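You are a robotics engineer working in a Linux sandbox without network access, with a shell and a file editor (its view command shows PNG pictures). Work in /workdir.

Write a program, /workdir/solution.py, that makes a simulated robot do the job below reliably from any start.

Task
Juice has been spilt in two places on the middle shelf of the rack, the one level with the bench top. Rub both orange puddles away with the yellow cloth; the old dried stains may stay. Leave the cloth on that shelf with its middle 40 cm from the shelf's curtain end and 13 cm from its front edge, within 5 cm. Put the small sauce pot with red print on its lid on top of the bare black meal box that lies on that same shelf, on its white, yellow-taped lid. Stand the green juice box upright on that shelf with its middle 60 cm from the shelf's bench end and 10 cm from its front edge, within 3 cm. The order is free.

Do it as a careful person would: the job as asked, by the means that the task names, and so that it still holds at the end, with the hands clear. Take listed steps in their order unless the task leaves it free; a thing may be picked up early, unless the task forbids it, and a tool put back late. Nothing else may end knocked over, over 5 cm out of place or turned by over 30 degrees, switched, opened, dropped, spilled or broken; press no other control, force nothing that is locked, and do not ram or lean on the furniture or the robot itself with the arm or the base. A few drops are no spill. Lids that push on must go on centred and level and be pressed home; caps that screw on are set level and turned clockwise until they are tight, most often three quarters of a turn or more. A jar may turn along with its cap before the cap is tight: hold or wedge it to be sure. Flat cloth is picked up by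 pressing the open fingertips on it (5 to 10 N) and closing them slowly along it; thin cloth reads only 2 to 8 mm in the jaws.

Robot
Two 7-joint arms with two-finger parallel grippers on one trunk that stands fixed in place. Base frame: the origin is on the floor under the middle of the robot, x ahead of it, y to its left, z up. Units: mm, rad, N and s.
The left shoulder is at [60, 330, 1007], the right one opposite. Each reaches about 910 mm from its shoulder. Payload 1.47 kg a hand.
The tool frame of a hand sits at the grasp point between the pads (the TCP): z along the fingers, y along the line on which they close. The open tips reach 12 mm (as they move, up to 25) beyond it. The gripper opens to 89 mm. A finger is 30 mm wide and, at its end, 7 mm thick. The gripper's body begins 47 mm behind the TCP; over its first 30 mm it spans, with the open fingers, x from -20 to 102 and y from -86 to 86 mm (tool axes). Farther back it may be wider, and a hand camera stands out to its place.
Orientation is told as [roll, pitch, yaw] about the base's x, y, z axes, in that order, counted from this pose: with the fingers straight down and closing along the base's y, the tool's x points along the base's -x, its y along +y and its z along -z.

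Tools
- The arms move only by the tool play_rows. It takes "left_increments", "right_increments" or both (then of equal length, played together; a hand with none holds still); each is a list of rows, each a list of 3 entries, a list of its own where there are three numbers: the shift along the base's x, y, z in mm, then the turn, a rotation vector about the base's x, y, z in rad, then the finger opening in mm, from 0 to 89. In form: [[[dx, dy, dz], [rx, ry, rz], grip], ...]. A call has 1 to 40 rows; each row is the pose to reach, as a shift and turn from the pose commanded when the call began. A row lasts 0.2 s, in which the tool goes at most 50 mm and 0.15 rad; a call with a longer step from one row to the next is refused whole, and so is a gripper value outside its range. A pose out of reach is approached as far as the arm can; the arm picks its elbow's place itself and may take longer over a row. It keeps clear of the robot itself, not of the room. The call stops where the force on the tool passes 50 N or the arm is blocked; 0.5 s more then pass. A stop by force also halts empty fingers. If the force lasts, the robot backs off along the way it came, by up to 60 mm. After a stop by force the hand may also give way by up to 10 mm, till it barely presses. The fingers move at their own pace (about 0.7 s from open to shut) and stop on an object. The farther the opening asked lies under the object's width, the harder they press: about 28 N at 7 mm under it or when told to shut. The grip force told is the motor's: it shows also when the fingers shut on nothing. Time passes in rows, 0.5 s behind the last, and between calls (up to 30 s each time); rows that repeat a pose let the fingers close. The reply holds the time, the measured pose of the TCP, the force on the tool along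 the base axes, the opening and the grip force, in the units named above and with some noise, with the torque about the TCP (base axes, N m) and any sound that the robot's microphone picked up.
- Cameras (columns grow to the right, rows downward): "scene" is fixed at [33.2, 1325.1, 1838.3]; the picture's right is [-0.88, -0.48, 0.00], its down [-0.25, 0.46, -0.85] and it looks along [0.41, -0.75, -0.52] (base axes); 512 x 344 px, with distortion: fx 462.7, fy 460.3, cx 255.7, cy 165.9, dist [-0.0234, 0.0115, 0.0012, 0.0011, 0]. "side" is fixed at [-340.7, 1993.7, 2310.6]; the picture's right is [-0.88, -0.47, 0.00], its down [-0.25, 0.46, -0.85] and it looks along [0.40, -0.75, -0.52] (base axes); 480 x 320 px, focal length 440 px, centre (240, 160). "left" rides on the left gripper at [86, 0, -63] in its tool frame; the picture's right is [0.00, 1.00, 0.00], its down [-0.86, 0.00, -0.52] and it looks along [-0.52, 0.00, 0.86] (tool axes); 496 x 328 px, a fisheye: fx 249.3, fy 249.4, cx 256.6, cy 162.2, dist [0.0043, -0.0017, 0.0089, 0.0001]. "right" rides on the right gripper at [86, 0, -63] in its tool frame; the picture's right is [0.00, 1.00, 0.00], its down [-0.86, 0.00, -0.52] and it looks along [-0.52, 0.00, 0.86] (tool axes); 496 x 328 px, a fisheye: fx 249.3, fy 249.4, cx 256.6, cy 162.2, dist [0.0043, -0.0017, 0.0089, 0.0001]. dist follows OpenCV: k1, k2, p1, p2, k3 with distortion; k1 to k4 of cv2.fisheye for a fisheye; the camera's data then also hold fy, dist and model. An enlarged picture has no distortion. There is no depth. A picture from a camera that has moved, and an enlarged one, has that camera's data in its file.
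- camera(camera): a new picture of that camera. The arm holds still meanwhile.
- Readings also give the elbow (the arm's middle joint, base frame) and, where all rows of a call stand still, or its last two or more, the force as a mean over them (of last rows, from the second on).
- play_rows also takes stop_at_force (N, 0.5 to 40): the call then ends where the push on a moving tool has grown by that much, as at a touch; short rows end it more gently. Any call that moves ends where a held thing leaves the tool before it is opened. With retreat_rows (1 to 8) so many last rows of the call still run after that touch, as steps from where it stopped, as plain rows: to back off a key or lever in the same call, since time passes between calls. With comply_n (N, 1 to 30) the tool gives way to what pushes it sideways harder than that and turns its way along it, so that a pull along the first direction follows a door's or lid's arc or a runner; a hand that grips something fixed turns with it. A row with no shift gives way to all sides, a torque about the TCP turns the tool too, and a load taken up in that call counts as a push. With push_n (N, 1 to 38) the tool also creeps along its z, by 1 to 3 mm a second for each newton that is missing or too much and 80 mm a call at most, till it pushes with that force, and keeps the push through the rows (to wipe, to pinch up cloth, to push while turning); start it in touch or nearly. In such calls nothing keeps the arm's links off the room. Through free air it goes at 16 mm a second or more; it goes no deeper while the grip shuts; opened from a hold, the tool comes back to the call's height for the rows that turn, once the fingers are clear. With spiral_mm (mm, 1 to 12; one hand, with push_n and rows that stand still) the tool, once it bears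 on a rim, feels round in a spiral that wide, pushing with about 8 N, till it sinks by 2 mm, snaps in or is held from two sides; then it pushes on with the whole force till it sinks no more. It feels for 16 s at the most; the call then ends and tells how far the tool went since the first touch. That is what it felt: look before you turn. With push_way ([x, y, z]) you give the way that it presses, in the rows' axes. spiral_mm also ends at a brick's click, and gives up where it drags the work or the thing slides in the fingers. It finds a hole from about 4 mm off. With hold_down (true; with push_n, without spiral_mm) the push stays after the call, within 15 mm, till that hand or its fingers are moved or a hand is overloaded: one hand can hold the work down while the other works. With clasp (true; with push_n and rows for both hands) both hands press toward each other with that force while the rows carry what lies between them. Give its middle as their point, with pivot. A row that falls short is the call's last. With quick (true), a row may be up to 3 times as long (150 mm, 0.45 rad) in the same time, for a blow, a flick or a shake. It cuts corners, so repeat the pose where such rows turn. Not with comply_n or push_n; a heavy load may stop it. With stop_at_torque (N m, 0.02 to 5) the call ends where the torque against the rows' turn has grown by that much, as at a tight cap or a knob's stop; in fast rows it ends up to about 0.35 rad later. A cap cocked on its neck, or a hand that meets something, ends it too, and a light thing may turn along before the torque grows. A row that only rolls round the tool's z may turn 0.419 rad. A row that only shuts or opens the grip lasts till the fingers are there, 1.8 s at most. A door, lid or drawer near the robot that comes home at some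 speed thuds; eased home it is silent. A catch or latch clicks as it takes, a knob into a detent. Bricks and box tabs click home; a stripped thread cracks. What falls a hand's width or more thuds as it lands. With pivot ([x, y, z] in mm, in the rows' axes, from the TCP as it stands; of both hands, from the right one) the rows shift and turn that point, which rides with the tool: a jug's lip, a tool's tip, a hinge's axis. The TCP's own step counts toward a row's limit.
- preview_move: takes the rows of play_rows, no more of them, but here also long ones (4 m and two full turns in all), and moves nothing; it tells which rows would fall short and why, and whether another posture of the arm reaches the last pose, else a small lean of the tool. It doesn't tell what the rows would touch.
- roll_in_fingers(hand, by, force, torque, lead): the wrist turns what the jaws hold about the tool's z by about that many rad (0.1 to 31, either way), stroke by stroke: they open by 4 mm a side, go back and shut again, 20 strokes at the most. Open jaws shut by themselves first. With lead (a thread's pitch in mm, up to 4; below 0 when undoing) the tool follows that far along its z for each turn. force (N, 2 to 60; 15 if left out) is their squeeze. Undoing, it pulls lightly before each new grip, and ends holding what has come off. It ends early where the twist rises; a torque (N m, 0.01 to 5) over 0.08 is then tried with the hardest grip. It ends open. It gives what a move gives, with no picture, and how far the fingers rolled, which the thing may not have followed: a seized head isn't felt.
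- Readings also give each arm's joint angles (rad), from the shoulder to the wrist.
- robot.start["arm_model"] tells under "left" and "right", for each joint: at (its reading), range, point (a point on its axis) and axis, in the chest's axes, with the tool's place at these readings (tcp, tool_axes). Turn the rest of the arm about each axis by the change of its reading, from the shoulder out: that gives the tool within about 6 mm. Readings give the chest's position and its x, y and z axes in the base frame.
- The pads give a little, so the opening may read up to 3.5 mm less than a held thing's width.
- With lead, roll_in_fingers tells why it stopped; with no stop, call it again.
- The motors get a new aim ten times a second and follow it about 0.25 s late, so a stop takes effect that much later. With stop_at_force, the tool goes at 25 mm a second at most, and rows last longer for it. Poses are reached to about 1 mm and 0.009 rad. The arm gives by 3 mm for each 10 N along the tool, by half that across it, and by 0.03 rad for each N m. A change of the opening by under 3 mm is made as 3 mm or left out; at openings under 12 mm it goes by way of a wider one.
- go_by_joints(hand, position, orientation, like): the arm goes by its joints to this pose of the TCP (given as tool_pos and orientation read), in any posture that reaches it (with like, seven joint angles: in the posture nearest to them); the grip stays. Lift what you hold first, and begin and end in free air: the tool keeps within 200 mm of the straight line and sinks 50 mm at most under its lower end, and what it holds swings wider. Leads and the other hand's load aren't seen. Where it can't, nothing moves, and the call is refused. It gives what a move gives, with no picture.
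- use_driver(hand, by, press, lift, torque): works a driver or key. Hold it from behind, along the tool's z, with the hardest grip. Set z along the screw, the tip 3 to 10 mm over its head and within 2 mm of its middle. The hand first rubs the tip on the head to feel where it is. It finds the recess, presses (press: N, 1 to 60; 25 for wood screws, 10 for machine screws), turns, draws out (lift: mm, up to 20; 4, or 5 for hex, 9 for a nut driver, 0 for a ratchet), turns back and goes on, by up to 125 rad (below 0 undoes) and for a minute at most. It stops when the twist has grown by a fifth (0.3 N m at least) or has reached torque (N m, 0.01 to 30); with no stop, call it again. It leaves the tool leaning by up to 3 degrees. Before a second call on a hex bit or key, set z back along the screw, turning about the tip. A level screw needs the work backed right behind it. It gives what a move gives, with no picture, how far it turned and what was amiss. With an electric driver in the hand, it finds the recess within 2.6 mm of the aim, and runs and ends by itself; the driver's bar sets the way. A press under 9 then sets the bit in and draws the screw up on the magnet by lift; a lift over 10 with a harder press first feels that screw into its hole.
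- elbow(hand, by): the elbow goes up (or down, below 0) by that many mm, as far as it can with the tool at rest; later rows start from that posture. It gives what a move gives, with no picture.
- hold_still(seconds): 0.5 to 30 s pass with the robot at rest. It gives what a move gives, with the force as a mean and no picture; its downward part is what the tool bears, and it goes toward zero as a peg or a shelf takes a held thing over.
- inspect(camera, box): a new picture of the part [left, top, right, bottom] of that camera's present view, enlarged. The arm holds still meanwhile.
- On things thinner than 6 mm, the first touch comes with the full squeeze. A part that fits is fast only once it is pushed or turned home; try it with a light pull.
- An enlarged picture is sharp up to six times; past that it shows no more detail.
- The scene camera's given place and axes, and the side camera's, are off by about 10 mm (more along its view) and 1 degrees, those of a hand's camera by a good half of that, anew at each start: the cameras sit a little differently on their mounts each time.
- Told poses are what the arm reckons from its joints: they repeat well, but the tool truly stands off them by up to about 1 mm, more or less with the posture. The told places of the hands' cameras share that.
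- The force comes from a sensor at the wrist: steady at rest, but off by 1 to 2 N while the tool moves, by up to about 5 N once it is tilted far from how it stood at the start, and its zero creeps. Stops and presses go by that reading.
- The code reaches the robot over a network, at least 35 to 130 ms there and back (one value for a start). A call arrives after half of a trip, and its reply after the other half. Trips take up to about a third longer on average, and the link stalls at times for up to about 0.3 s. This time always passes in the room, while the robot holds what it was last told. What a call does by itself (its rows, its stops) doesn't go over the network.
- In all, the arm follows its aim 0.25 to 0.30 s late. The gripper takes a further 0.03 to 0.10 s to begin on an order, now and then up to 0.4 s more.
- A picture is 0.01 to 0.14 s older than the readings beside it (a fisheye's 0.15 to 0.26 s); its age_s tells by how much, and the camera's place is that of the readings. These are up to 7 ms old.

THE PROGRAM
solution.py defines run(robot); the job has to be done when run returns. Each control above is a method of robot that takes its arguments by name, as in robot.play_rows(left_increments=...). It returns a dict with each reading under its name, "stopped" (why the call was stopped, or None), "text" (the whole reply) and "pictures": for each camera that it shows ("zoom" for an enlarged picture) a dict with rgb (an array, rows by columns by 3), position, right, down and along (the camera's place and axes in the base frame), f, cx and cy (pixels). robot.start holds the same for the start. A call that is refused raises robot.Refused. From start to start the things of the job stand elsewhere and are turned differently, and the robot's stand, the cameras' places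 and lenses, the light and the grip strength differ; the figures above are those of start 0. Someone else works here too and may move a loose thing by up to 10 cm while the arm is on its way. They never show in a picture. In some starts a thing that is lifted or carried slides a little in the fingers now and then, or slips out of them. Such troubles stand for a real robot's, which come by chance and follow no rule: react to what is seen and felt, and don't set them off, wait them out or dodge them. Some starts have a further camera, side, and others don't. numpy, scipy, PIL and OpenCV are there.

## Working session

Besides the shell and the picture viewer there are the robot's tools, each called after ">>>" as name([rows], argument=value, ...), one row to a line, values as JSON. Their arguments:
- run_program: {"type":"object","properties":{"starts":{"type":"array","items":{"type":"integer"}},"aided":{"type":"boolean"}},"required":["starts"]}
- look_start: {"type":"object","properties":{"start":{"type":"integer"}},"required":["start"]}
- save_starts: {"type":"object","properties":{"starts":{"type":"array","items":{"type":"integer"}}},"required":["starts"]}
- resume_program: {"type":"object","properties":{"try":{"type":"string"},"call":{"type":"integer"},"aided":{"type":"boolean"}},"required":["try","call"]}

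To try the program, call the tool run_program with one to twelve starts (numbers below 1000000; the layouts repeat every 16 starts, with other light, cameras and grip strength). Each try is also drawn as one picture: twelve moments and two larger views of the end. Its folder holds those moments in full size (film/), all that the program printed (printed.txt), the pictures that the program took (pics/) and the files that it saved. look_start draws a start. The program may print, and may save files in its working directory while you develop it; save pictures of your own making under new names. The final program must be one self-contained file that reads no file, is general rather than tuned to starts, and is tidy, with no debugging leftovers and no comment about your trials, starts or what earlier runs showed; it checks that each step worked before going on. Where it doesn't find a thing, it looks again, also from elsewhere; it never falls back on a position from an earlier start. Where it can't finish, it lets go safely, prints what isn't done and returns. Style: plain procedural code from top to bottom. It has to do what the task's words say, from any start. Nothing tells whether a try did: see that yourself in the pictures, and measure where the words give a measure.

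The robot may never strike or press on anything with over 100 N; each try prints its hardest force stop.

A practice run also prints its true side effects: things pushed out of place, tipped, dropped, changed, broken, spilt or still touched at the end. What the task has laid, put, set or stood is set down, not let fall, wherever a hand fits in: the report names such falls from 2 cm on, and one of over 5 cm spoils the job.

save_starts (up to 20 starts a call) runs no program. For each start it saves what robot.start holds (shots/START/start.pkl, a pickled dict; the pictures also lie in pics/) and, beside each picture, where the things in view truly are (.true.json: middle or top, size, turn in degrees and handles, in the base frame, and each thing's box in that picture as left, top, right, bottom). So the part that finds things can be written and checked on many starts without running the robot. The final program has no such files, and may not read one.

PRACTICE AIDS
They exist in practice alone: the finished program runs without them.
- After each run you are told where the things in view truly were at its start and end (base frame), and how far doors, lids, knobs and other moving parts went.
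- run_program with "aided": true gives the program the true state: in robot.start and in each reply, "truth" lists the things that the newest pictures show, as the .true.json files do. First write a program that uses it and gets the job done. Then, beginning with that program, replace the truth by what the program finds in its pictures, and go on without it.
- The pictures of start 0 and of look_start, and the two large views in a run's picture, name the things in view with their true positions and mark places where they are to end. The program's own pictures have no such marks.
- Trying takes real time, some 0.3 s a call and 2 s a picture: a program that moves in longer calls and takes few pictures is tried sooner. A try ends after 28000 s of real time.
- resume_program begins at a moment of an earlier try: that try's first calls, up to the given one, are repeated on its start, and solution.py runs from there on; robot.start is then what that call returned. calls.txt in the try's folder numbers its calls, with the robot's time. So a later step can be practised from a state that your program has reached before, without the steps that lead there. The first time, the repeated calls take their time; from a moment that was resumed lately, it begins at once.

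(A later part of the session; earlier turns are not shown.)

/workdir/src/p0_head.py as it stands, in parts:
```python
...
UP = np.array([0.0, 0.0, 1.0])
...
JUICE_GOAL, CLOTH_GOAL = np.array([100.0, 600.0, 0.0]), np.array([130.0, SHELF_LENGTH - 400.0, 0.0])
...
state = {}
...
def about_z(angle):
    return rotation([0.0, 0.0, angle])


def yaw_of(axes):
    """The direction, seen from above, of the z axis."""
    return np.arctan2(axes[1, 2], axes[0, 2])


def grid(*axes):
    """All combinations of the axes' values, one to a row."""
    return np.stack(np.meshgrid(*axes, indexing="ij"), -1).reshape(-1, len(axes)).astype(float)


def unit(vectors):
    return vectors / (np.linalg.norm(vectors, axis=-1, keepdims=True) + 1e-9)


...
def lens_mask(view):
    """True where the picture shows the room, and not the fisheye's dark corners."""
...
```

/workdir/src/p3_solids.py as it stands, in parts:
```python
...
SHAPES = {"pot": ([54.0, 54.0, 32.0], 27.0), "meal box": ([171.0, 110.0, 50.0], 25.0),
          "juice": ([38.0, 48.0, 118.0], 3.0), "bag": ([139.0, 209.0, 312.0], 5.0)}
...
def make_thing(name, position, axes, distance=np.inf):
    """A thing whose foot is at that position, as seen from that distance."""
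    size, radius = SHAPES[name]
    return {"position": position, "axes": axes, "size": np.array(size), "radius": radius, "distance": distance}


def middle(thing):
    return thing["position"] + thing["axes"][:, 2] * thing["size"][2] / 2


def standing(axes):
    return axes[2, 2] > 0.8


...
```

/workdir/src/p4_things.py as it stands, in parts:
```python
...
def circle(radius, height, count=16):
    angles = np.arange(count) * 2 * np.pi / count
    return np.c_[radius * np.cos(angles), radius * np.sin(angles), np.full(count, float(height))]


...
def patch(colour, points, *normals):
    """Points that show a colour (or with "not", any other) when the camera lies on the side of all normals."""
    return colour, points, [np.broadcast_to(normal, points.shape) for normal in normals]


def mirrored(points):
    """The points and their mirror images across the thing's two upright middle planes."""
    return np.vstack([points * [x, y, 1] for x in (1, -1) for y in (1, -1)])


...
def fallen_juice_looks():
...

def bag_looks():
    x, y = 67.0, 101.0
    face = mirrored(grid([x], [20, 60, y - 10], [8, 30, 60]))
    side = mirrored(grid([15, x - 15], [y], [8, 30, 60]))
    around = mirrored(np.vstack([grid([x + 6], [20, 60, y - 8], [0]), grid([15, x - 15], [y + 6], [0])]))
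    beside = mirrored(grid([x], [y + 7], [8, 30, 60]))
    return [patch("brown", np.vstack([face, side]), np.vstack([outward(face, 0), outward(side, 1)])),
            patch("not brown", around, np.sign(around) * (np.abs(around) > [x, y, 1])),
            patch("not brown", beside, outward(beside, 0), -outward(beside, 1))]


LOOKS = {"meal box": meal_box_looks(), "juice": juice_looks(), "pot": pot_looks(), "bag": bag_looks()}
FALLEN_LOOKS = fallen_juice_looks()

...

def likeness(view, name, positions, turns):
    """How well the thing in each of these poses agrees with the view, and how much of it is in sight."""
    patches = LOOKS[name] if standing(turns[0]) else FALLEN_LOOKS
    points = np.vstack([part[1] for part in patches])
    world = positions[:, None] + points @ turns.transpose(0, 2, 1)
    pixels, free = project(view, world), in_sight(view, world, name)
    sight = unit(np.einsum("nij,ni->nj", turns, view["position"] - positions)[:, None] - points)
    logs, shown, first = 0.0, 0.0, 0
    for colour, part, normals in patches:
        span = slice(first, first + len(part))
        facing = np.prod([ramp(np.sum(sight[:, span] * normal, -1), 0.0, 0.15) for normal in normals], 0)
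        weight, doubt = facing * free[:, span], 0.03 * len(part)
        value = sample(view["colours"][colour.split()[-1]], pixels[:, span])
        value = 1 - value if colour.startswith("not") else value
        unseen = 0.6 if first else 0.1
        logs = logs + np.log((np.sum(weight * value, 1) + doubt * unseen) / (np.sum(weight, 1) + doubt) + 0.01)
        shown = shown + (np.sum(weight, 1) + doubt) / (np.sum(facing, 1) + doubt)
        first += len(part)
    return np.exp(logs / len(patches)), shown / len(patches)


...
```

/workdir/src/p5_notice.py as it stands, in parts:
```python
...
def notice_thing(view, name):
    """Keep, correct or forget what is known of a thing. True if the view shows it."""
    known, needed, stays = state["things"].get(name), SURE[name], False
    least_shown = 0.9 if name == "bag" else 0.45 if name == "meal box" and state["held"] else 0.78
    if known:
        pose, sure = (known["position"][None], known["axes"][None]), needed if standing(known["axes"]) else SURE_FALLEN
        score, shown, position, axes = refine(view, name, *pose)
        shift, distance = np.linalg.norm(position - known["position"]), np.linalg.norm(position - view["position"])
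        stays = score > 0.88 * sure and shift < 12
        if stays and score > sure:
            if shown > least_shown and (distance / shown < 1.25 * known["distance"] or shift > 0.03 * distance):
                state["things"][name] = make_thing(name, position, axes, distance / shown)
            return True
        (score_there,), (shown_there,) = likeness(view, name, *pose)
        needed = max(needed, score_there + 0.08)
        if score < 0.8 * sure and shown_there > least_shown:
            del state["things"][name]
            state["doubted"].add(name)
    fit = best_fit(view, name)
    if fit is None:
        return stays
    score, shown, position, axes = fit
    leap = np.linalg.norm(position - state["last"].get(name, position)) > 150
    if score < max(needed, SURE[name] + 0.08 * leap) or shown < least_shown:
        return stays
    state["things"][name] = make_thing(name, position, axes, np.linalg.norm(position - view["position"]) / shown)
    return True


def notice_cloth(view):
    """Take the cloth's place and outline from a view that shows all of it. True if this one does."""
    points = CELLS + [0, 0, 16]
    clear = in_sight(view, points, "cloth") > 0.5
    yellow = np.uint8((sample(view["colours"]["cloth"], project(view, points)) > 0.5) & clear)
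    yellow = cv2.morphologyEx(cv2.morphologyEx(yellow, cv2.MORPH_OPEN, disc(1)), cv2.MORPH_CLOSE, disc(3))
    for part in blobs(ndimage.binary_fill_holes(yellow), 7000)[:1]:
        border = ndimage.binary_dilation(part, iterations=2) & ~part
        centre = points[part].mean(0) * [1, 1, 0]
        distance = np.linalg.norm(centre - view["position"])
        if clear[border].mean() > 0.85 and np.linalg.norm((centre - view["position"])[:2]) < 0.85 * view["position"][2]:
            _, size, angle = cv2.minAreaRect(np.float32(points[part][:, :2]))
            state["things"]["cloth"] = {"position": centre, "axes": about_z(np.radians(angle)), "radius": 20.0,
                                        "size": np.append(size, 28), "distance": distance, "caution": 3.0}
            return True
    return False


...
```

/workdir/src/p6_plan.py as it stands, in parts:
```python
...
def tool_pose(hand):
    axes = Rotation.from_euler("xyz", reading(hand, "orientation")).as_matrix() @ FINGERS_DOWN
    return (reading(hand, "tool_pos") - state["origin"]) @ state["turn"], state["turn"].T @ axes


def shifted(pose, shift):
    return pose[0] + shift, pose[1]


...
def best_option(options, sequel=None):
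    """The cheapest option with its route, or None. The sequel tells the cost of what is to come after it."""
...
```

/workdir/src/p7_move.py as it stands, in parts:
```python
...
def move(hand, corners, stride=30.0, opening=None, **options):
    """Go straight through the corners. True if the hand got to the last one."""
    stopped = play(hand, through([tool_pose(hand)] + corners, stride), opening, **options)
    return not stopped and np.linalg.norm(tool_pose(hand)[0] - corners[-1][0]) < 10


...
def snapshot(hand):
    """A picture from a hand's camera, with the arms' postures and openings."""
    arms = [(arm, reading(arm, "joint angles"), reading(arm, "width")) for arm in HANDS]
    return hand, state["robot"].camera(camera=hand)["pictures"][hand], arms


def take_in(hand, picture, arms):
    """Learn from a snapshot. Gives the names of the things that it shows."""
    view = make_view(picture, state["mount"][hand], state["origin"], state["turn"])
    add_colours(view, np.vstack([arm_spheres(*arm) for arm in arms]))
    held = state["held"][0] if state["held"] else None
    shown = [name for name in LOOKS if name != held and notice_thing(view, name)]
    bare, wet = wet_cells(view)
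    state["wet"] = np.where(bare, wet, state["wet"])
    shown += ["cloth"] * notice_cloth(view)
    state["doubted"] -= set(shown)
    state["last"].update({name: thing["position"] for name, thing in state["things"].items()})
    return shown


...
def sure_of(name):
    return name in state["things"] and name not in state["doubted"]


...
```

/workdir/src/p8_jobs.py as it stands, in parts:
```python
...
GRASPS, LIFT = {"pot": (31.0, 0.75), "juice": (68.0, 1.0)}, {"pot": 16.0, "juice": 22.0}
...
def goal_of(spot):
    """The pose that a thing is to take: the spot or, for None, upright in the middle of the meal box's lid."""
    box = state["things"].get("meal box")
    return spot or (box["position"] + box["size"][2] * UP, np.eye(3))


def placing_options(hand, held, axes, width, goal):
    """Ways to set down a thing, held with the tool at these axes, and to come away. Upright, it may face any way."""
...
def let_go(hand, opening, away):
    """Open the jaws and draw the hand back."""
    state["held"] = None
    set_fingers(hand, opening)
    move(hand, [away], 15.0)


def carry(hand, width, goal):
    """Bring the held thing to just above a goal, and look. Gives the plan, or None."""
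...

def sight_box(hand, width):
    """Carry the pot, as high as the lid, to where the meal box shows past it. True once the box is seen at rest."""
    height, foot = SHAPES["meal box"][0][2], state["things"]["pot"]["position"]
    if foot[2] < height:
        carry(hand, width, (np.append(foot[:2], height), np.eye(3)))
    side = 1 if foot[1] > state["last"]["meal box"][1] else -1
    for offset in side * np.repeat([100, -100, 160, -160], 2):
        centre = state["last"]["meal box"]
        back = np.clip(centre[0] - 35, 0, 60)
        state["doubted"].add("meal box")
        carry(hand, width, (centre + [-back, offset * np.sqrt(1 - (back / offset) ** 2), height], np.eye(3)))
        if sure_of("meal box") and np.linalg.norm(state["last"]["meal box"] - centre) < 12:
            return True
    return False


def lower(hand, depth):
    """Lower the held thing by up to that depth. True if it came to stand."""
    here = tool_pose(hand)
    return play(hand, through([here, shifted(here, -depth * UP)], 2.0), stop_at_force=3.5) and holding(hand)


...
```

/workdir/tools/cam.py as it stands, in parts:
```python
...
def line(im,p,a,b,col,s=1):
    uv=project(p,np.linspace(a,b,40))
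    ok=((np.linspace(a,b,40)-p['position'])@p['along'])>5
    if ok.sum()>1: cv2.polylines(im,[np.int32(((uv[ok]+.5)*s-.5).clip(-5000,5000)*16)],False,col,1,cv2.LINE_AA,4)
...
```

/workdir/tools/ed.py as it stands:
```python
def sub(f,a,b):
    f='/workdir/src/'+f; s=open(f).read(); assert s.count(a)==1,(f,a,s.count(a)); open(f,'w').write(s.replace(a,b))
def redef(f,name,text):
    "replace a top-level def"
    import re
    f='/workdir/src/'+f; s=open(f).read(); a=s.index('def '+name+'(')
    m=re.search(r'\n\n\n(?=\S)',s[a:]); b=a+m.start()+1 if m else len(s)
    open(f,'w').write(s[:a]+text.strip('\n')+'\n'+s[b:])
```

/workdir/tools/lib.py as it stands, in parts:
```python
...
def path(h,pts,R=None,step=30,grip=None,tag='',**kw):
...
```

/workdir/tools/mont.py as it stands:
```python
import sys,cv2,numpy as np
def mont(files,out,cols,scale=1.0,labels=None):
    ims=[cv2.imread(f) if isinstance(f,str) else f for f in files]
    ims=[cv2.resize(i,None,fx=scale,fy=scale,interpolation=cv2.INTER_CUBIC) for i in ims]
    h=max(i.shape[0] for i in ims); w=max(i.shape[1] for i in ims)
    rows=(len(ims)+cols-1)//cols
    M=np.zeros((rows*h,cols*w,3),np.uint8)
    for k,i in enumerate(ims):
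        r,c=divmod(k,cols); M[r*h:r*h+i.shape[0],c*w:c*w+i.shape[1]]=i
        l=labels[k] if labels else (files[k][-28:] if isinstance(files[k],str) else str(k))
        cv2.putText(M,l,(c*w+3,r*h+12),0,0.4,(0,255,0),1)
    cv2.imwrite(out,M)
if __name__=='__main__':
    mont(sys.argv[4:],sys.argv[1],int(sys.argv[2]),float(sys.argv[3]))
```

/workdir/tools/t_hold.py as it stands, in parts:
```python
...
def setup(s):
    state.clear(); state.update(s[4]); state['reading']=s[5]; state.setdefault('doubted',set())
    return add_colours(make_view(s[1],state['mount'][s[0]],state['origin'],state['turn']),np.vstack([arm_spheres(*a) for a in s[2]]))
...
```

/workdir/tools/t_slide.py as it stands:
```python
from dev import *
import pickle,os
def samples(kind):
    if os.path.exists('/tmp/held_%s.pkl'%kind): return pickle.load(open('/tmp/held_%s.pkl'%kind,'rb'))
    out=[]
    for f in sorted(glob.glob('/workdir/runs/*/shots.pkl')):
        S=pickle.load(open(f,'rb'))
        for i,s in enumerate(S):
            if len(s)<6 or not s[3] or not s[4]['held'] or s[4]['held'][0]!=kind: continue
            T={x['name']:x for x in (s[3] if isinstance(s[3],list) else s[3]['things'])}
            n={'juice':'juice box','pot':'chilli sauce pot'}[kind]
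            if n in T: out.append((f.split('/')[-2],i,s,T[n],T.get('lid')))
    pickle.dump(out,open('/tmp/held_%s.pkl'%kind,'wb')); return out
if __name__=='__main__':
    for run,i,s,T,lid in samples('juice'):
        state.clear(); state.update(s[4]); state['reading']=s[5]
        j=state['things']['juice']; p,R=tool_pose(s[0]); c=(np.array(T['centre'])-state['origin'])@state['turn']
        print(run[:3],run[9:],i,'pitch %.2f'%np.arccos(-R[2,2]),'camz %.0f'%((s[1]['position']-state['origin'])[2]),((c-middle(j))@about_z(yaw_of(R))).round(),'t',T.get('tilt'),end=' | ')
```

```bash
cd /workdir && cat tools/t_hold2.py; echo ------; cat tools/debug_tail.py; echo ------; cat tools/t_all.py; echo -----; cat tools/ed.py; echo ----; cat tools/off.py; ls tools; ls runs | tail -30
```

```text
from t_hold import *
import time
def held_looks():
    inside=mirrored(np.vstack([grid([15.5,16.5],[15,19],[105]),grid([10,14],[20,21],[105])]))
    outside=mirrored(np.vstack([grid([18.5,19.5,21],[12,18],[105]),grid([8,14],[23.5,25],[105])]))
    return [patch("amber", np.vstack([circle(r,117) for r in (10,12,13)]), UP),
            patch("not amber", np.vstack([circle(r,117) for r in (14.5,15.5,17.5)]), UP),
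            patch("green", inside, UP), patch("not green", outside, UP)]
LOOKS['held']=held_looks()
state['things']={}
for run,i,s,T,lid in samples('juice'):
    v=setup(s); j=state['things'].pop('juice'); p,R=tool_pose(s[0]); c=(np.array(T['centre'])-state['origin'])@state['turn']
    t=time.time(); v['free']=np.float32(lens_mask(v))
    level=about_z(yaw_of(R)); best=np.array([0,0,-12,0.0])
    for step,n in ((np.array([3,2,4,0.1]),(4,1,4,5)),(np.array([1,1,1.5,0.04]),(2,1,2,3)),(np.array([.5,.5,.7,0.02]),(2,1,2,3))):
        G=best+grid(*[np.arange(-k,k+1) for k in n])*step
        turns=Rotation.from_rotvec(np.outer(G[:,3],level[:,1])).as_matrix()@j['axes']
        pos=j['position']+110*j['axes'][:,2]+G[:,:3]@level.T-110*turns[:,:,2]
        sc,sh=likeness(v,'held',pos,turns); k=np.argmax(sc); best=G[k]
    tr=((c-middle(j))@level).round(); est=((pos[k]+59*turns[k][:,2]-middle(j))@level).round()
    print(run[:3],run[9:],i,'true',tr,T['tilt'],'est',est,'%.0f'%np.degrees(best[3]),'score %.2f shown %.2f'%(sc[k],sh[k]),'%.1fs'%(time.time()-t))
------


# ---- development only
import time as _time, pickle as _pickle
np.set_printoptions(precision=1, suppress=True, linewidth=200)
_log = open("log.txt", "w"); _shots = []; _t0 = _time.time()
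def _say(*a):
    print("%5.1f %4.0f" % (state["reading"].get("time", 0) if "reading" in state else 0, _time.time() - _t0), *a, file=_log, flush=True)
def _yp(R):
    return "yaw %.2f pitch %.2f" % (np.arctan2(R[1, 2], R[0, 2]), np.arccos(-R[2, 2]))
def _things():
    return " ".join("%s(%.0f,%.0f,%.0f,%.0f%s)" % (n[0], *t["position"], np.degrees(np.arctan2(t["axes"][1, 0], t["axes"][0, 0])), "" if t["axes"][2,2] > .995 else " T%.0f" % np.degrees(np.arccos(t["axes"][2,2]))) for n, t in state["things"].items())
def _wrap(name, after, before=None):
    f = globals()[name]
    def g(*a, **k):
        t = _time.time()
        if before: before(*a, **k)
        r = f(*a, **k); after(r, _time.time() - t, *a, **k); return r
    globals()[name] = g
def _after_play(r, t, hand, poses, opening=None, **k):
    p, R = tool_pose(hand)
    _say("   play", hand[0], len(poses), p.round(0), _yp(R), "w %.1f g %.0f F" % (reading(hand, "width"), reading(hand, "grasp_force")), reading(hand, "wrist_force"), list(k)[:1] or "", (r or "")[:150])
def _after_take(r, t, hand, picture, arms):
    _shots.append((hand, picture, arms, _truth[0], _pickle.loads(_pickle.dumps({k: v for k, v in state.items() if k not in ("robot", "reading")})), {k: v for k, v in state["reading"].items() if k != "pictures"}))
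    _say("  look#%d" % (len(_shots) - 1), hand[0], "".join(n[0] for n in r), _things(), "wet", [int(b.sum() * 16) for b in blobs(state["wet"], 40)])
    T = _truth[0]
    if T:
        T = T if isinstance(T, list) else T["things"]
        _say("    truth", " ".join("%s(%.0f,%.0f,%.0f,y%s,t%s)" % (x["name"][:5], *((np.array(x["centre"]) - state["origin"]) @ state["turn"]), x.get("yaw"), x.get("tilt")) for x in T if x["name"] in ("cleaning cloth", "chilli sauce pot", "taped box of rice", "juice box")))
def _after_option(r, t, options, sequel=None):
    if r is None: _say("  NO OPTION of", len(options), "best", sorted(round(o["cost"], 2) for o in options)[:3], "%.1fs" % t)
    elif sequel or state["held"]: _say("  plan", r["hand"], "cost %.2f total %.2f" % (r["cost"], r["total"]), r["corners"][-1][0].round(0), _yp(r["corners"][-1][1]), "vias", len(r["way"]) - 2, "%.1fs" % t)
def _after_turn(r, t, hand, posture):
    e = np.abs(reading(hand, "joint angles") - posture).max()
    _say("   joints", hand[0], "%s off %.2f" % (" ".join("%.2f" % x for x in posture), e), "" if r else "STOP", ("JOINTS-OFF " + " ".join("%.2f" % x for x in reading(hand, "joint angles")) + state["reading"]["text"][:0]) * bool(e > 0.35), state["reading"]["stopped"] or "")
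_wrap("turn_joints", _after_turn)
_wrap("play", _after_play); _wrap("take_in", _after_take); _wrap("best_option", _after_option)
_wrap("fit_rack", lambda r, t, *a: _say("rack", r[0] * [1, 1, 1, 57.3], "support %.2f" % r[2]))
for _n in ("transfer", "wipe", "put_away", "pick_up", "set_down", "pinch_cloth", "stopover", "come_over_cloth", "sight_box"):
    _wrap(_n, lambda r, t, *a, _n=_n, **k: _say("<" + _n, bool(r)), lambda *a, _n=_n, **k: _say(">" + _n, *[x if isinstance(x, (str, float)) else x[0] for x in a if isinstance(x, (str, float, tuple))]))
_run = run; _truth = [None]
class _Robot:
    def __init__(self, robot): self._r = robot
    def __getattr__(self, n):
        f = getattr(self._r, n)
        if n not in ("play_rows", "go_by_joints"): return f
        def g(**k):
            try: return f(**k)
            except self._r.Refused as e:
                _say("   REFUSED", n, str(e)[:300].replace("\n", " ")); raise
        return g
    def camera(self, **k):
        r = self._r.camera(**k); _truth[0] = r.get("truth"); return r
def run(robot):
    robot = _Robot(robot)
    try: _run(robot)
    finally:
        _say("END", _things()); _pickle.dump(_shots, open("shots.pkl", "wb"))
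------
# python3 tools/t_all.py name[,name] [glob] : detector over recorded shots, without knowledge of the thing itself
from dev import *
import pickle,time,multiprocessing as mp
N={'pot':'chilli sauce pot','meal box':'taped box of rice','juice':'juice box','bag':None}
names=sys.argv[1].split(','); pat=sys.argv[2] if len(sys.argv)>2 else '*'
cv2.setNumThreads(1)
for k in SURE: SURE[k]=.5
def one(f):
    S=pickle.load(open(f,'rb')); out=[]
    for i,(hand,pic,arms,T,st,rd) in enumerate(S):
        if not T or i>(14 if '011' in f else 32): continue
        T={x['name']:x for x in (T if isinstance(T,list) else T['things'])}
        state.clear(); state.update(st); state.setdefault('doubted',set()); state['reading']=rd
        v=add_colours(make_view(pic,state['mount'][hand],state['origin'],state['turn']),np.vstack([arm_spheres(*a) for a in arms]))
        tr=lambda n:(np.array(T[N[n]]['centre'])-state['origin'])@state['turn'] if N[n] else np.array([298,136,0])
        for n in names:
            if state['held'] and state['held'][0]==n or (N[n] and N[n] not in T): continue
            state['things']={k:t for k,t in st['things'].items() if k!=n}; state['doubted']=set()
            fit=best_fit(v,n)
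            if fit is None or fit[1]<.78: continue
            sc,seen,pos,R=fit
            e=np.linalg.norm((middle(make_thing(n,pos,R))-tr(n))[:2])
            out.append((n,f.split('/')[-2].replace('_start',':'),i,round(float(sc),2),round(float(e)),T[N[n]]['tilt'] if N[n] else 0,int(np.degrees(np.arccos(np.clip(R[2,2],-1,1))))))
    return out
if __name__=='__main__':
    R=sum(mp.Pool(2).map(one,sorted(glob.glob('/workdir/runs/%s/shots.pkl'%pat)),1),[])
    for n in names:
        for lying in (0,1):
            A=[r for r in R if r[0]==n and (r[5]>45)==lying]
            good=sorted([r for r in A if r[4]<13 and (r[6]>45)==lying],key=lambda r:r[3]); bad=sorted([r for r in A if r not in good],key=lambda r:-r[3])
            if not A: continue
            print('==',n,'lying' if lying else 'upright','true',len(good),np.percentile([r[3] for r in good] or [0],[0,2,10,50]),'err',np.percentile([r[4] for r in good] or [0],[50,90,100]))
            print(' low ',[r[1:5] for r in good[:6]]); print(' false',[r[1:5] for r in bad[:10]])
-----
def sub(f,a,b):
    f='/workdir/src/'+f; s=open(f).read(); assert s.count(a)==1,(f,a,s.count(a)); open(f,'w').write(s.replace(a,b))
def redef(f,name,text):
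    "replace a top-level def"
    import re
    f='/workdir/src/'+f; s=open(f).read(); a=s.index('def '+name+'(')
    m=re.search(r'\n\n\n(?=\S)',s[a:]); b=a+m.start()+1 if m else len(s)
    open(f,'w').write(s[:a]+text.strip('\n')+'\n'+s[b:])
----
from dev import *
import pickle,glob,time
def load(run,i):
    S=pickle.load(open(sorted(glob.glob('/workdir/runs/*'+run))[-1]+'/shots.pkl','rb'))
    state.clear(); state.update(S[i][4]); state.setdefault('doubted',set()); state['reading']=S[i][5]; return S
def yp(R): return 'yaw %.2f pitch %.2f'%(np.arctan2(R[1,2],R[0,2]),np.arccos(-R[2,2]))
def parts(sph,hand,without=()):
    names=[n for n in FURNITURE if n not in without]+[n for n in state['things'] if n not in without]+['arm']*5
    S=surroundings(hand,without); g=gaps(sph,S).reshape(-1,len(names)).min(0)
    return {n:int(x) for n,x,c in zip(names,g,S[4]) if np.exp(-x/c)>.04}
__pycache__
brief.py
cam.py
collect.py
data.py
debug_tail.py
dev.py
ed.py
iktest.py
lib.py
mont.py
nowipe.py
off.py
pics.py
potonly.py
shots.py
showfit.py
showwet.py
stress.py
summ.py
t1.py
t_all.py
t_col.py
t_fall.py
t_fing.py
t_geo.py
t_held.py
t_hold.py
t_hold2.py
t_juice.py
t_loc.py
t_ortho.py
t_pred.py
t_rack.py
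t_slide.py
t_twist.py
t_unw.py
t_wet.py
topple.py
windtest.py
012_start66
012_start67
012_start68
012_start72
012_start73
012_start77
012_start78
013_start80
013_start81
013_start82
013_start83
013_start85
013_start88
014_start66
014_start85
014_start92
014_start93
015_start66
016_start66
017_start66
018_start66
019_start66
020_start100
020_start41
020_start61
020_start65
020_start66
020_start77
020_start85
020_start98
```

```bash
cd /workdir && cat tools/t_hold.py tools/t_held.py tools/dev.py tools/brief.py tools/shots.py; cat runs/020_start41/log.txt | cut -c1-220 | grep -v truth | sed -n 1,140p
```

```text
from t_slide import *
from mont import mont
def setup(s):
    state.clear(); state.update(s[4]); state['reading']=s[5]; state.setdefault('doubted',set())
    return add_colours(make_view(s[1],state['mount'][s[0]],state['origin'],state['turn']),np.vstack([arm_spheres(*a) for a in s[2]]))
if __name__=='__main__':
    ims=[];lab=[]
    for run,i,s,T,lid in samples('juice'):
        if (run,i) not in (('020_start77',18),('020_start61',17),('020_start85',15),('010_start38',12)): continue
        v=setup(s); j=state['things']['juice']; c=(np.array(T['centre'])-state['origin'])@state['turn']
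        R=j['axes'] if T['tilt']<10 else rotation(-np.radians(18)*about_z(yaw_of(tool_pose(s[0])[1]))[:,1])@j['axes']
        foot=c-59*R[:,2]; print(run,lid and ((np.array(lid['centre'])-state['origin'])@state['turn']-foot)@R, lid and lid.get('size'), T.get('size'))
        im=np.ascontiguousarray(cv2.resize(s[1]['rgb'][...,::-1],None,fx=3,fy=3)); im=cv2.convertScaleAbs(im,alpha=1.5)
        for P,col in ((circle(14,118,24),(0,0,255)),(grid([-19,19],np.arange(-24,25,4),[105]),(255,0,255))):
            for u in project(v,foot+P@R.T): cv2.circle(im,tuple(np.int32(u*3+1)),2,col,-1)
        m=np.uint8(np.dstack([v['free']*.6,v['colours']['green'],v['colours']['amber']])*255)
        ims+= [im[450:984,450:1100], cv2.resize(m,None,fx=3,fy=3)[450:984,450:1100]]; lab+=[run,'']
    mont(ims,'/workdir/v/a.png',4,0.55,lab)
from dev import *
import pickle
out=[]
for f in sorted(glob.glob('/workdir/runs/*/shots.pkl')):
    for i,(hand,pic,arms,T,st,rd) in enumerate(pickle.load(open(f,'rb'))):
        if not T or not st['held'] or st['held'][0]!='pot' or (i>14 and '011' in f): continue
        T={x['name']:x for x in (T if isinstance(T,list) else T['things'])}
        state.clear(); state.update(st); state['reading']=rd; state['doubted']=set()
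        v=add_colours(make_view(pic,state['mount'][hand],state['origin'],state['turn']),np.vstack([arm_spheres(*a) for a in arms]))
        tr=(np.array(T['taped box of rice']['centre'])-state['origin'])@state['turn']*[1,1,0]; R=about_z(np.radians(T['taped box of rice']['yaw']))
        s0,h0=likeness(v,'meal box',tr[None],R[None]); fit=search(v,'meal box')
        rel=(T['taped box of rice']['yaw']-np.degrees(yaw_of(tool_pose(hand)[1]))+90)%180-90
        out.append((abs(int(rel)),f.split('/')[-2][-2:],'%.2f/%.2f'%(s0[0],h0[0]),'%.2f/%.2f e%d'%(*fit[0][:2],np.linalg.norm(fit[0][2]-tr)) if fit else '-'))
print(' | '.join('%d %s %s %s'%o for o in sorted(out)))
import glob,sys,numpy as np
sys.path.insert(0,'/workdir/tools')
np.set_printoptions(precision=2,suppress=True,linewidth=200)
for f in sorted(glob.glob('/workdir/src/p*.py')): exec(compile(open(f).read(),f,'exec'))
# brief.py RUN  -> short story of each try
import sys,glob,re
for d in sorted(glob.glob('/workdir/runs/'+sys.argv[1]+'*'),key=lambda s:int(s.split('start')[1])):
    try: L=open(d+'/log.txt').read().split('\n')
    except Exception: continue
    out=[];looks=0
    for l in L:
        b=l[11:].strip() if len(l)>11 else ''
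        b=l.split(None,2)[2] if len(l.split())>2 else ''
        if b.startswith('look#'): looks+=1
        if b.startswith('>transfer') or b.startswith('>wipe'): out.append('|'+b.split()[-1].strip('>')+'#%d'%looks)
        elif b.startswith('NO OPTION'): out.append('NOOPT')
        elif b.startswith('<') and b.split()[0] in('<pick_up','<set_down','<pinch_cloth') and 'False' in b: out.append(b.split()[0][1:].upper()+'-FAIL')
        elif b.startswith('plan'):
            t=float(b.split()[5])
            if t>.6: out.append('cost%.2f'%t)
        elif b.startswith('play') and 'stopped' in b and 'changed by as much' not in b: out.append('STOP['+b[b.index('stopped'):][:90]+']')
        elif b.startswith('END'): out.append('END t=%s real=%s looks=%d'%(l.split()[0],l.split()[1],looks))
    print(d.split('/')[-1],'L%d'%(int(d.split('start')[1])%16),' '.join(out),open(d+'/printed.txt').read()[-200:].strip())
# python3 tools/shots.py RUN idx,idx,.. cols scale  -> v/a.png (pictures of log.txt's look#)
import sys,glob,pickle,cv2,numpy as np
sys.path.insert(0,'/workdir/tools')
from mont import mont
ims=[];lab=[]
for spec in sys.argv[1].split('+'):
    run,idx=spec.split(':')
    S=pickle.load(open(sorted(glob.glob('/workdir/runs/*'+run))[-1]+'/shots.pkl','rb'))
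    for i in eval('['+idx+']'):
        im=S[i][1]['rgb'][...,::-1]; ims.append(cv2.convertScaleAbs(im,alpha=min(2.5,105/im.mean()))); lab.append('%s #%d'%(run,i))
mont(ims,'/workdir/v/a.png',int(sys.argv[2]),float(sys.argv[3]),lab)
  3.6    7    joints l -0.03 -1.14 -0.07 2.54 -0.02 1.09 -0.08 off 0.01   
  6.9   15    joints r -0.03 -1.14 -0.07 2.54 -0.02 1.09 -0.08 off 0.00   
  6.9   40 rack [808.  197.2 909.5  -0.1] support 0.85
 21.1   59    play r 9 [-35. 221. 219.] yaw 0.11 pitch 0.90 w 88.8 g 0 F [ 0.4 -0.2  0.3]  
 23.0   63    play r 6 [-35. 430. 221.] yaw 0.25 pitch 0.91 w 88.8 g 0 F [ 0.1 -0.2  0. ]  
 26.4   70    play r 12 [-248.   43.  249.] yaw 0.00 pitch 0.65 w 88.8 g 0 F [ 0.4  0.2 -0.2]  
 28.6   74    play l 7 [-34. 680. 219.] yaw -0.04 pitch 0.90 w 88.8 g 0 F [ 1.2 -0.5 -0.3]  
 30.5   79    play l 6 [-35. 860. 220.] yaw 0.09 pitch 0.90 w 88.8 g 0 F [ 1.2 -1.5 -0.2]  
 30.5   80 rack [807.9 197.7 910.7  -0. ] support 0.82
 30.5   82   look#0 r mjb m(105,273,0,95) j(203,459,0,1) b(300,139,0,-2) wet [1472]
 30.5   82   look#1 r mjpb m(105,273,0,96) j(200,459,0,1) b(300,139,0,-2) p(322,534,0,0) wet [4864, 2224]
 30.5   83   look#2 l jpbc m(105,273,0,96) j(201,459,0,-3) b(300,139,0,-2) p(324,535,0,0) c(122,799,0,6) wet [5056, 3392]
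 30.5   84   look#3 l pc m(105,273,0,96) j(201,459,0,-3) b(300,139,0,-2) p(319,539,0,0) c(119,796,0,8) wet [4992, 3280, 144]
 35.9   93    play l 4 [-30. 720. 221.] yaw 0.00 pitch 0.90 w 88.8 g 0 F [ 0.8 -0.3 -0.5]  
 35.9   95   look#4 l jpc m(105,273,0,96) j(198,458,0,-3) b(300,139,0,-2) p(319,534,0,0) c(120,796,0,6) wet [4960, 3248]
 35.9   95 >wipe
 35.9   95 >come_over_cloth
 35.9   96   plan left cost 0.09 total 0.19 [120. 796.  55.] yaw 0.00 pitch 0.55 vias 0 0.0s
 39.0  101    play l 5 [ 80. 796. 151.] yaw -0.02 pitch 0.55 w 88.8 g 0 F [ 0.4 -0.5 -0.2]  
 39.0  102   look#5 l pc m(105,273,0,96) j(198,458,0,-3) b(300,139,0,-2) p(323,530,0,0) c(120,794,0,6) wet [4992, 3184]
 39.0  102 <come_over_cloth True
 39.0  102 >pinch_cloth
 41.5  106    play l 5 [120. 796.  56.] yaw 0.00 pitch 0.55 w 88.8 g 0 F [ 0.5 -0.5 -0.2]  
 43.7  118    play l 8 [121. 796.  31.] yaw 0.00 pitch 0.56 w 88.8 g 0 F [ 0.1 -0.3  2.4] ['stop_at_force'] stopped in row 7 (left hand): the force on the tool changed by as much as was asked; the commanded pose now lies
 45.1  133    play l 4 [120. 795.  29.] yaw 0.01 pitch 0.56 w 89.1 g 0 F [-0.5  0.   5.7] ['push_n'] 
 50.5  219 <pinch_cloth True
 69.6  524    play l 86 [131. 800.  38.] yaw 0.00 pitch 0.55 w 17.7 g 23 F [ 3.7 -0.6  9. ] ['push_n'] 
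 70.4  539    play l 1 [129. 800.  39.] yaw 0.00 pitch 0.55 w 17.7 g 22 F [ 2.7 -1.1  5.4]  
 72.8  566    play l 1 [129. 800.  41.] yaw 0.00 pitch 0.55 w 88.8 g 0 F [ 0.5 -0.1 -0.6]  
 74.4  573    play l 5 [114. 801. 100.] yaw -0.00 pitch 0.53 w 88.8 g 0 F [ 0.5 -0.4 -0.9]  
 76.5  578    play l 6 [-39. 799. 220.] yaw 0.05 pitch 0.90 w 88.8 g 0 F [ 0.9 -0.7 -0.6]  
 76.5  580   look#6 l jpc m(105,273,0,96) j(197,462,0,-2) b(300,139,0,-2) p(318,536,0,0) c(129,800,0,4) wet []
 76.5  580 <wipe True
 76.5  580 >transfer pot
 76.5  584   plan left cost 0.15 total 0.35 [318. 536.  31.] yaw -0.67 pitch 1.05 vias 0 0.5s
 76.5  584 >pick_up pot
 82.3  596    play l 12 [271. 574.  66.] yaw -0.67 pitch 1.05 w 84.0 g 0 F [ 1.8  0.6 -1. ]  
 82.3  598   look#7 l p m(105,273,0,96) j(197,462,0,-2) b(300,139,0,-2) p(321,540,0,0) c(129,800,0,4) wet []
 83.9  601    play l 2 [290. 559.  52.] yaw -0.68 pitch 1.05 w 84.0 g 0 F [ 1.   1.6 -0.7]  
 83.9  602   look#8 l p m(105,273,0,96) j(197,462,0,-2) b(300,139,0,-2) p(323,538,0,0) c(129,800,0,4) wet []
 87.1  610    play l 6 [323. 538.  30.] yaw -0.67 pitch 1.05 w 84.0 g 0 F [ 1.2  1.6 -1.2] ['stop_at_force'] 
 88.9  614    play l 1 [322. 538.  31.] yaw -0.67 pitch 1.05 w 51.6 g 16 F [ 1.3  1.6 -1. ]  
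 88.9  614 <pick_up True
 88.9  614 >set_down left 54.0
 90.1  618    play l 3 [323. 538.  47.] yaw -0.67 pitch 1.05 w 51.6 g 16 F [ 1.1  1.6 -1.5]  
 90.1  618 >sight_box left 54.0
 90.1  618   plan left cost 0.03 total 0.11 [323. 538.  97.] yaw -0.58 pitch 1.05 vias 2 0.1s
 92.2  624    play l 7 [323. 538.  96.] yaw -0.59 pitch 1.05 w 51.6 g 16 F [ 1.3  1.3 -1.2]  
 92.2  626   look#9 l b m(105,273,0,96) j(197,462,0,-2) b(300,139,0,-2) p(323,538,66,5) c(129,800,0,4) wet []
 92.2  628   plan left cost 0.05 total 0.33 [ 45. 353.  97.] yaw -0.65 pitch 1.05 vias 2 1.7s
103.0  653    play l 40 [ 45. 352.  96.] yaw -0.64 pitch 1.05 w 51.6 g 16 F [ 1.3  1.2 -1.2]  
103.0  655   look#10 l mb m(102,275,0,96) j(197,462,0,-2) b(300,139,0,-2) p(45,352,66,2) c(129,800,0,4) wet []
103.0  655 <sight_box True
103.0  655   plan left cost 0.04 total 0.11 [101. 275.  97.] yaw -0.37 pitch 1.05 vias 0 0.1s
106.4  663    play l 8 [102. 277.  96.] yaw -0.37 pitch 1.05 w 51.6 g 17 F [ 1.6  0.4 -1.3]  
106.4  664   look#11 l mb m(102,275,0,96) j(197,462,0,-2) b(298,132,0,-2) p(102,277,66,17) c(129,800,0,4) wet []
109.7  674    play l 11 [101. 276.  81.] yaw -0.37 pitch 1.05 w 51.6 g 16 F [ 1.5  0.5 -0.3] ['stop_at_force'] stopped in row 11 (left hand): the force on the tool changed by as much as was asked; the commanded pose now 
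111.0  678    play l 1 [101. 276.  81.] yaw -0.37 pitch 1.05 w 77.7 g 0 F [ 1.2  0.8 -0.7]  
112.6  683    play l 5 [ 56. 293. 130.] yaw -0.37 pitch 1.05 w 77.7 g 0 F [ 1.5  0.6 -0.9]  
112.6  683 <set_down True
114.4  687    play l 5 [-69. 276. 219.] yaw -0.31 pitch 0.90 w 88.5 g 0 F [ 1.1  0.4 -1. ]  
114.4  688   look#12 l mjpb m(102,275,0,96) j(195,456,0,2) b(298,132,0,-2) p(101,275,50,17) c(129,800,0,4) wet []
114.4  688 <transfer True
114.4  688 >transfer juice [100. 600.   0.]
114.4  688   plan left cost 0.09 total 0.20 [195. 456.  68.] yaw 0.04 pitch 1.15 vias 0 0.1s
114.4  688 >pick_up juice
117.7  693    play l 9 [132. 453.  98.] yaw 0.04 pitch 1.15 w 77.7 g 0 F [ 1.2 -0.6  0.3]  
117.7  695   look#13 l mjb m(102,275,0,96) j(201,458,0,2) b(298,132,0,-2) p(101,275,50,17) c(129,800,0,4) wet []
119.4  698    play l 2 [157. 455.  85.] yaw 0.04 pitch 1.15 w 77.7 g 0 F [ 1.5 -0.7  0. ]  
119.4  700   look#14 l j m(102,275,0,96) j(200,458,0,1) b(298,132,0,-2) p(101,275,50,17) c(129,800,0,4) wet []
122.8  707    play l 6 [199. 458.  68.] yaw 0.04 pitch 1.15 w 77.7 g 0 F [ 1.3 -0.6  0. ] ['stop_at_force'] 
124.5  711    play l 1 [199. 458.  68.] yaw 0.05 pitch 1.15 w 45.6 g 17 F [ 1.5 -0.3  2.2]  
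124.5  711 <pick_up True
124.5  711 >set_down left 48.0 [100. 600.   0.]
126.1  719    play l 4 [199. 458.  89.] yaw 0.04 pitch 1.15 w 45.6 g 17 F [ 1.3 -0.8 -1.9]  
126.1  719   plan left cost 0.00 total 0.06 [100. 600.  90.] yaw -0.12 pitch 1.15 vias 2 0.0s
130.0  737    play l 16 [100. 599.  91.] yaw -0.12 pitch 1.15 w 45.6 g 17 F [ 1.6 -0.2 -2.2]  
130.0  741   look#15 l  m(102,275,0,96) j(100,599,23,-8) b(298,132,0,-2) p(101,275,50,17) c(129,800,0,4) wet []
134.8  761    play l 14 [100. 599.  68.] yaw -0.12 pitch 1.15 w 45.6 g 17 F [ 1.8 -0.2 -0.6] ['stop_at_force'] stopped in row 14 (left hand): the force on the tool changed by as much as was asked; the commanded pose now 
136.1  765    play l 1 [100. 599.  68.] yaw -0.12 pitch 1.15 w 72.3 g 0 F [ 1.6 -0.3 -0.4]  
137.7  767    play l 5 [ 47. 606. 115.] yaw -0.13 pitch 1.15 w 72.3 g 0 F [ 1.5  0.  -0.7]  
137.7  767 <set_down True
139.9  772    play l 5 [-69. 600. 220.] yaw -0.10 pitch 0.90 w 88.8 g 0 F [ 1.2 -0.3 -0.4]  
139.9  774   look#16 l mjpb m(102,275,0,96) j(102,595,0,-8) b(298,132,0,-2) p(101,275,50,17) c(129,800,0,4) wet []
139.9  774 <transfer True
142.0  779    play l 1 [-69. 594. 220.] yaw -0.11 pitch 0.90 w 88.8 g 0 F [ 1.3 -0.1 -0.8]  
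142.0  782   look#17 l mjpb m(102,275,0,96) j(102,597,0,-8) b(298,132,0,-2) p(101,275,50,17) c(129,800,0,4) wet []
145.5  787    play l 6 [-40. 800. 220.] yaw 0.04 pitch 0.90 w 88.8 g 0 F [ 1.  -0.7 -0.5]  
145.5  789   look#18 l jc m(102,275,0,96) j(103,595,0,-10) b(298,132,0,-2) p(101,275,50,17) c(131,800,0,5) wet [96]
148.4  795    play l 6 [-248.  762.  249.] yaw 0.02 pitch 0.66 w 88.8 g 0 F [ 0.8 -0.3 -0.2]  
148.4  795 END m(102,275,0,96) j(103,595,0,-10) b(298,132,0,-2) p(101,275,50,17) c(131,800,0,5)
```

```bash
cd /workdir; nproc
```

```text
2
```

```bash
cd /workdir && cat > /tmp/e1.py <<'EOF'
import sys; sys.path.insert(0,'/workdir/tools')
from ed import *
# 1 low carry
redef('p8_jobs.py','sight_box','''
def sight_box(hand, width):
    """Carry the pot over the lid's near part, or else beside it, to see the meal box past it. True once it is seen."""
    for shift in np.repeat([[-40, 0], [-60, 80], [-60, -80], [-60, 150], [-60, -150]], 2, 0):
        centre = state["last"]["meal box"]
        state["doubted"].add("meal box")
        carry(hand, width, (np.append(np.maximum(centre[:2] + shift, 30), SHAPES["meal box"][0][2]), np.eye(3)))
        if sure_of("meal box") and np.linalg.norm(state["last"]["meal box"] - centre) < 12:
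            return True
    return False
''')
# 2 lean
sub('p4_things.py','def bag_looks():','''def held_juice_looks():
    inside = mirrored(np.vstack([grid([15.5, 16.5], [15, 19], [105]), grid([10, 14], [20, 21], [105])]))
    outside = mirrored(np.vstack([grid([18.5, 19.5, 21], [12, 18], [105]), grid([8, 14], [23.5, 25], [105])]))
    return [patch("amber", np.vstack([circle(radius, 117) for radius in (10, 12, 13)]), UP),
            patch("not amber", np.vstack([circle(radius, 117) for radius in (14.5, 15.5, 17.5)]), UP),
            patch("green", inside, UP), patch("not green", outside, UP)]


def bag_looks():''')
sub('p4_things.py','FALLEN_LOOKS = fallen_juice_looks()','FALLEN_LOOKS, HELD_LOOKS = fallen_juice_looks(), held_juice_looks()')
sub('p4_things.py','def likeness(view, name, positions, turns):','def likeness(view, name, positions, turns, patches=None):')
sub('p4_things.py','    patches = LOOKS[name] if standing(turns[0]) else FALLEN_LOOKS','    patches = patches or (LOOKS[name] if standing(turns[0]) else FALLEN_LOOKS)')
sub('p5_notice.py','def notice_cloth(view):','''def notice_lean(view, tcp, tool):
    """Correct the hold on the juice box if its top, close under the camera, has swung about the jaws' line."""
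    juice = state["things"]["juice"]
    cap = juice["position"] + 110 * juice["axes"][:, 2]
    if unit(view["position"] - cap) @ juice["axes"][:, 2] < 0.85:
        return
    view, level = {**view, "free": np.float32(lens_mask(view))}, about_z(yaw_of(tool))
    best = np.array([0, 0, -12, 0.0])
    for steps, counts in (([3, 2, 4, 0.1], [4, 1, 4, 5]), ([1, 1, 1.5, 0.04], [2, 1, 2, 3]),
                          ([0.5, 0.5, 0.7, 0.02], [2, 1, 2, 3])):
        trials = best + steps * grid(*[np.arange(-count, count + 1) for count in counts])
        turns = Rotation.from_rotvec(np.outer(trials[:, 3], level[:, 1])).as_matrix() @ juice["axes"]
        feet = cap + trials[:, :3] @ level.T - 110 * turns[:, :, 2]
        scores = likeness(view, "juice", feet, turns, HELD_LOOKS)[0]
        best, foot, axes = trials[scores.argmax()], feet[scores.argmax()], turns[scores.argmax()]
    if scores.max() > 0.7 and abs(best[3]) > 0.15:
        state["things"]["juice"] = make_thing("juice", foot, axes)
        state["held"] = "juice", (foot - tcp) @ tool, tool.T @ axes


def notice_cloth(view):''')
sub('p7_move.py','''    held = state["held"][0] if state["held"] else None
''','''    held = state["held"][0] if state["held"] else None
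    if held == "juice":
        notice_lean(view, *tool_pose(hand))
    if view["position"][2] < 100:
        return []
''')
sub('p7_move.py','''"""Learn from a snapshot. Gives the names of the things that it shows."""''','''"""Learn from a snapshot. Gives the names of the things that it shows; from low down, none is told apart."""''')
redef('p8_jobs.py','set_down','''
def poised(name, goal):
    """True if the held thing hangs right over its goal, and square with it."""
    thing = state["things"][name]
    return np.linalg.norm((thing["position"] - goal[0])[:2]) < 12 and thing["axes"][:, 2] @ goal[1][:, 2] > 0.99


def set_down(hand, width, spot):
    """Carry the held thing to its goal and lower it till it stands. True if it was set down there."""
    name = state["held"][0]
    if not move(hand, [shifted(tool_pose(hand), LIFT[name] * UP)], 7.0):
        return False
    for _ in range(4):
        plan = (spot or sight_box(hand, width)) and carry(hand, width, goal_of(spot))
        if not plan:
            return False
        if (spot or sure_of("meal box")) and poised(name, goal_of(spot)) and lower(hand, LIFT[name] + 8):
            let_go(hand, width + 24, plan["away"])
            state["things"][name]["position"][2] = goal_of(spot)[0][2]
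            return True
    return False
''')
# 4, 5
sub('p5_notice.py','''    least_shown = 0.9 if name == "bag" else 0.45 if name == "meal box" and state["held"] else 0.78
''','''    behind_pot = name == "meal box" and state["held"] and state["held"][0] == "pot"
    least_shown = 0.9 if name == "bag" else 0.45 if behind_pot else 0.78
''')
sub('p5_notice.py','''        needed = max(needed, score_there + 0.08)
''','''        needed = max(needed + 0.08 * (shown_there < least_shown), score_there + 0.08)
''')
EOF
python3 /tmp/e1.py && ./build.sh && cat tools/t_slide.py
```

```text
from dev import *
import pickle,os
def samples(kind):
    if os.path.exists('/tmp/held_%s.pkl'%kind): return pickle.load(open('/tmp/held_%s.pkl'%kind,'rb'))
    out=[]
    for f in sorted(glob.glob('/workdir/runs/*/shots.pkl')):
        S=pickle.load(open(f,'rb'))
        for i,s in enumerate(S):
            if len(s)<6 or not s[3] or not s[4]['held'] or s[4]['held'][0]!=kind: continue
            T={x['name']:x for x in (s[3] if isinstance(s[3],list) else s[3]['things'])}
            n={'juice':'juice box','pot':'chilli sauce pot'}[kind]
            if n in T: out.append((f.split('/')[-2],i,s,T[n],T.get('lid')))
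    pickle.dump(out,open('/tmp/held_%s.pkl'%kind,'wb')); return out
if __name__=='__main__':
    for run,i,s,T,lid in samples('juice'):
        state.clear(); state.update(s[4]); state['reading']=s[5]
        j=state['things']['juice']; p,R=tool_pose(s[0]); c=(np.array(T['centre'])-state['origin'])@state['turn']
        print(run[:3],run[9:],i,'pitch %.2f'%np.arccos(-R[2,2]),'camz %.0f'%((s[1]['position']-state['origin'])[2]),((c-middle(j))@about_z(yaw_of(R))).round(),'t',T.get('tilt'),end=' | ')
```

```bash
cd /workdir && cat > tools/t_lean.py <<'EOF'
from t_hold import *
import time
for run,i,s,T,lid in samples('juice'):
    v=setup(s); j=state['things']['juice']; p,R=tool_pose(s[0]); c=(np.array(T['centre'])-state['origin'])@state['turn']
    t=time.time(); notice_lean(v,p,R); k=state['things']['juice']
    if k is not j or T['tilt']>5:
        print(run,i,'true',(c-middle(j)).round(),T['tilt'],'est',(middle(k)-middle(j)).round(),'%.0f'%np.degrees(np.arccos(k['axes'][:,2]@j['axes'][:,2]-1e-9)),'%.1fs'%(time.time()-t))
        if k is not j:
            state['held']=state['held']; o=best_option(placing_options(s[0],state['held'],R,48.,(JUICE_GOAL,np.eye(3))))
            print('   plan',o and (o['total'],o['corners'][0][0],np.arccos(-o['corners'][0][1][2,2])))
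print(len(samples('juice')))
EOF
cd tools && python3 t_lean.py
```

```text
011_start49 16 true [ -2.  -1. -12.] 6 est [0. 0. 0.] 0 0.6s
020_start61 17 true [  1.  -1. -20.] 18 est [  8.   4. -18.] 25 0.7s
   plan (np.float64(0.08584905560283175), array([104.61, 598.94, 109.86]), np.float64(0.6090167532790576))
40
```

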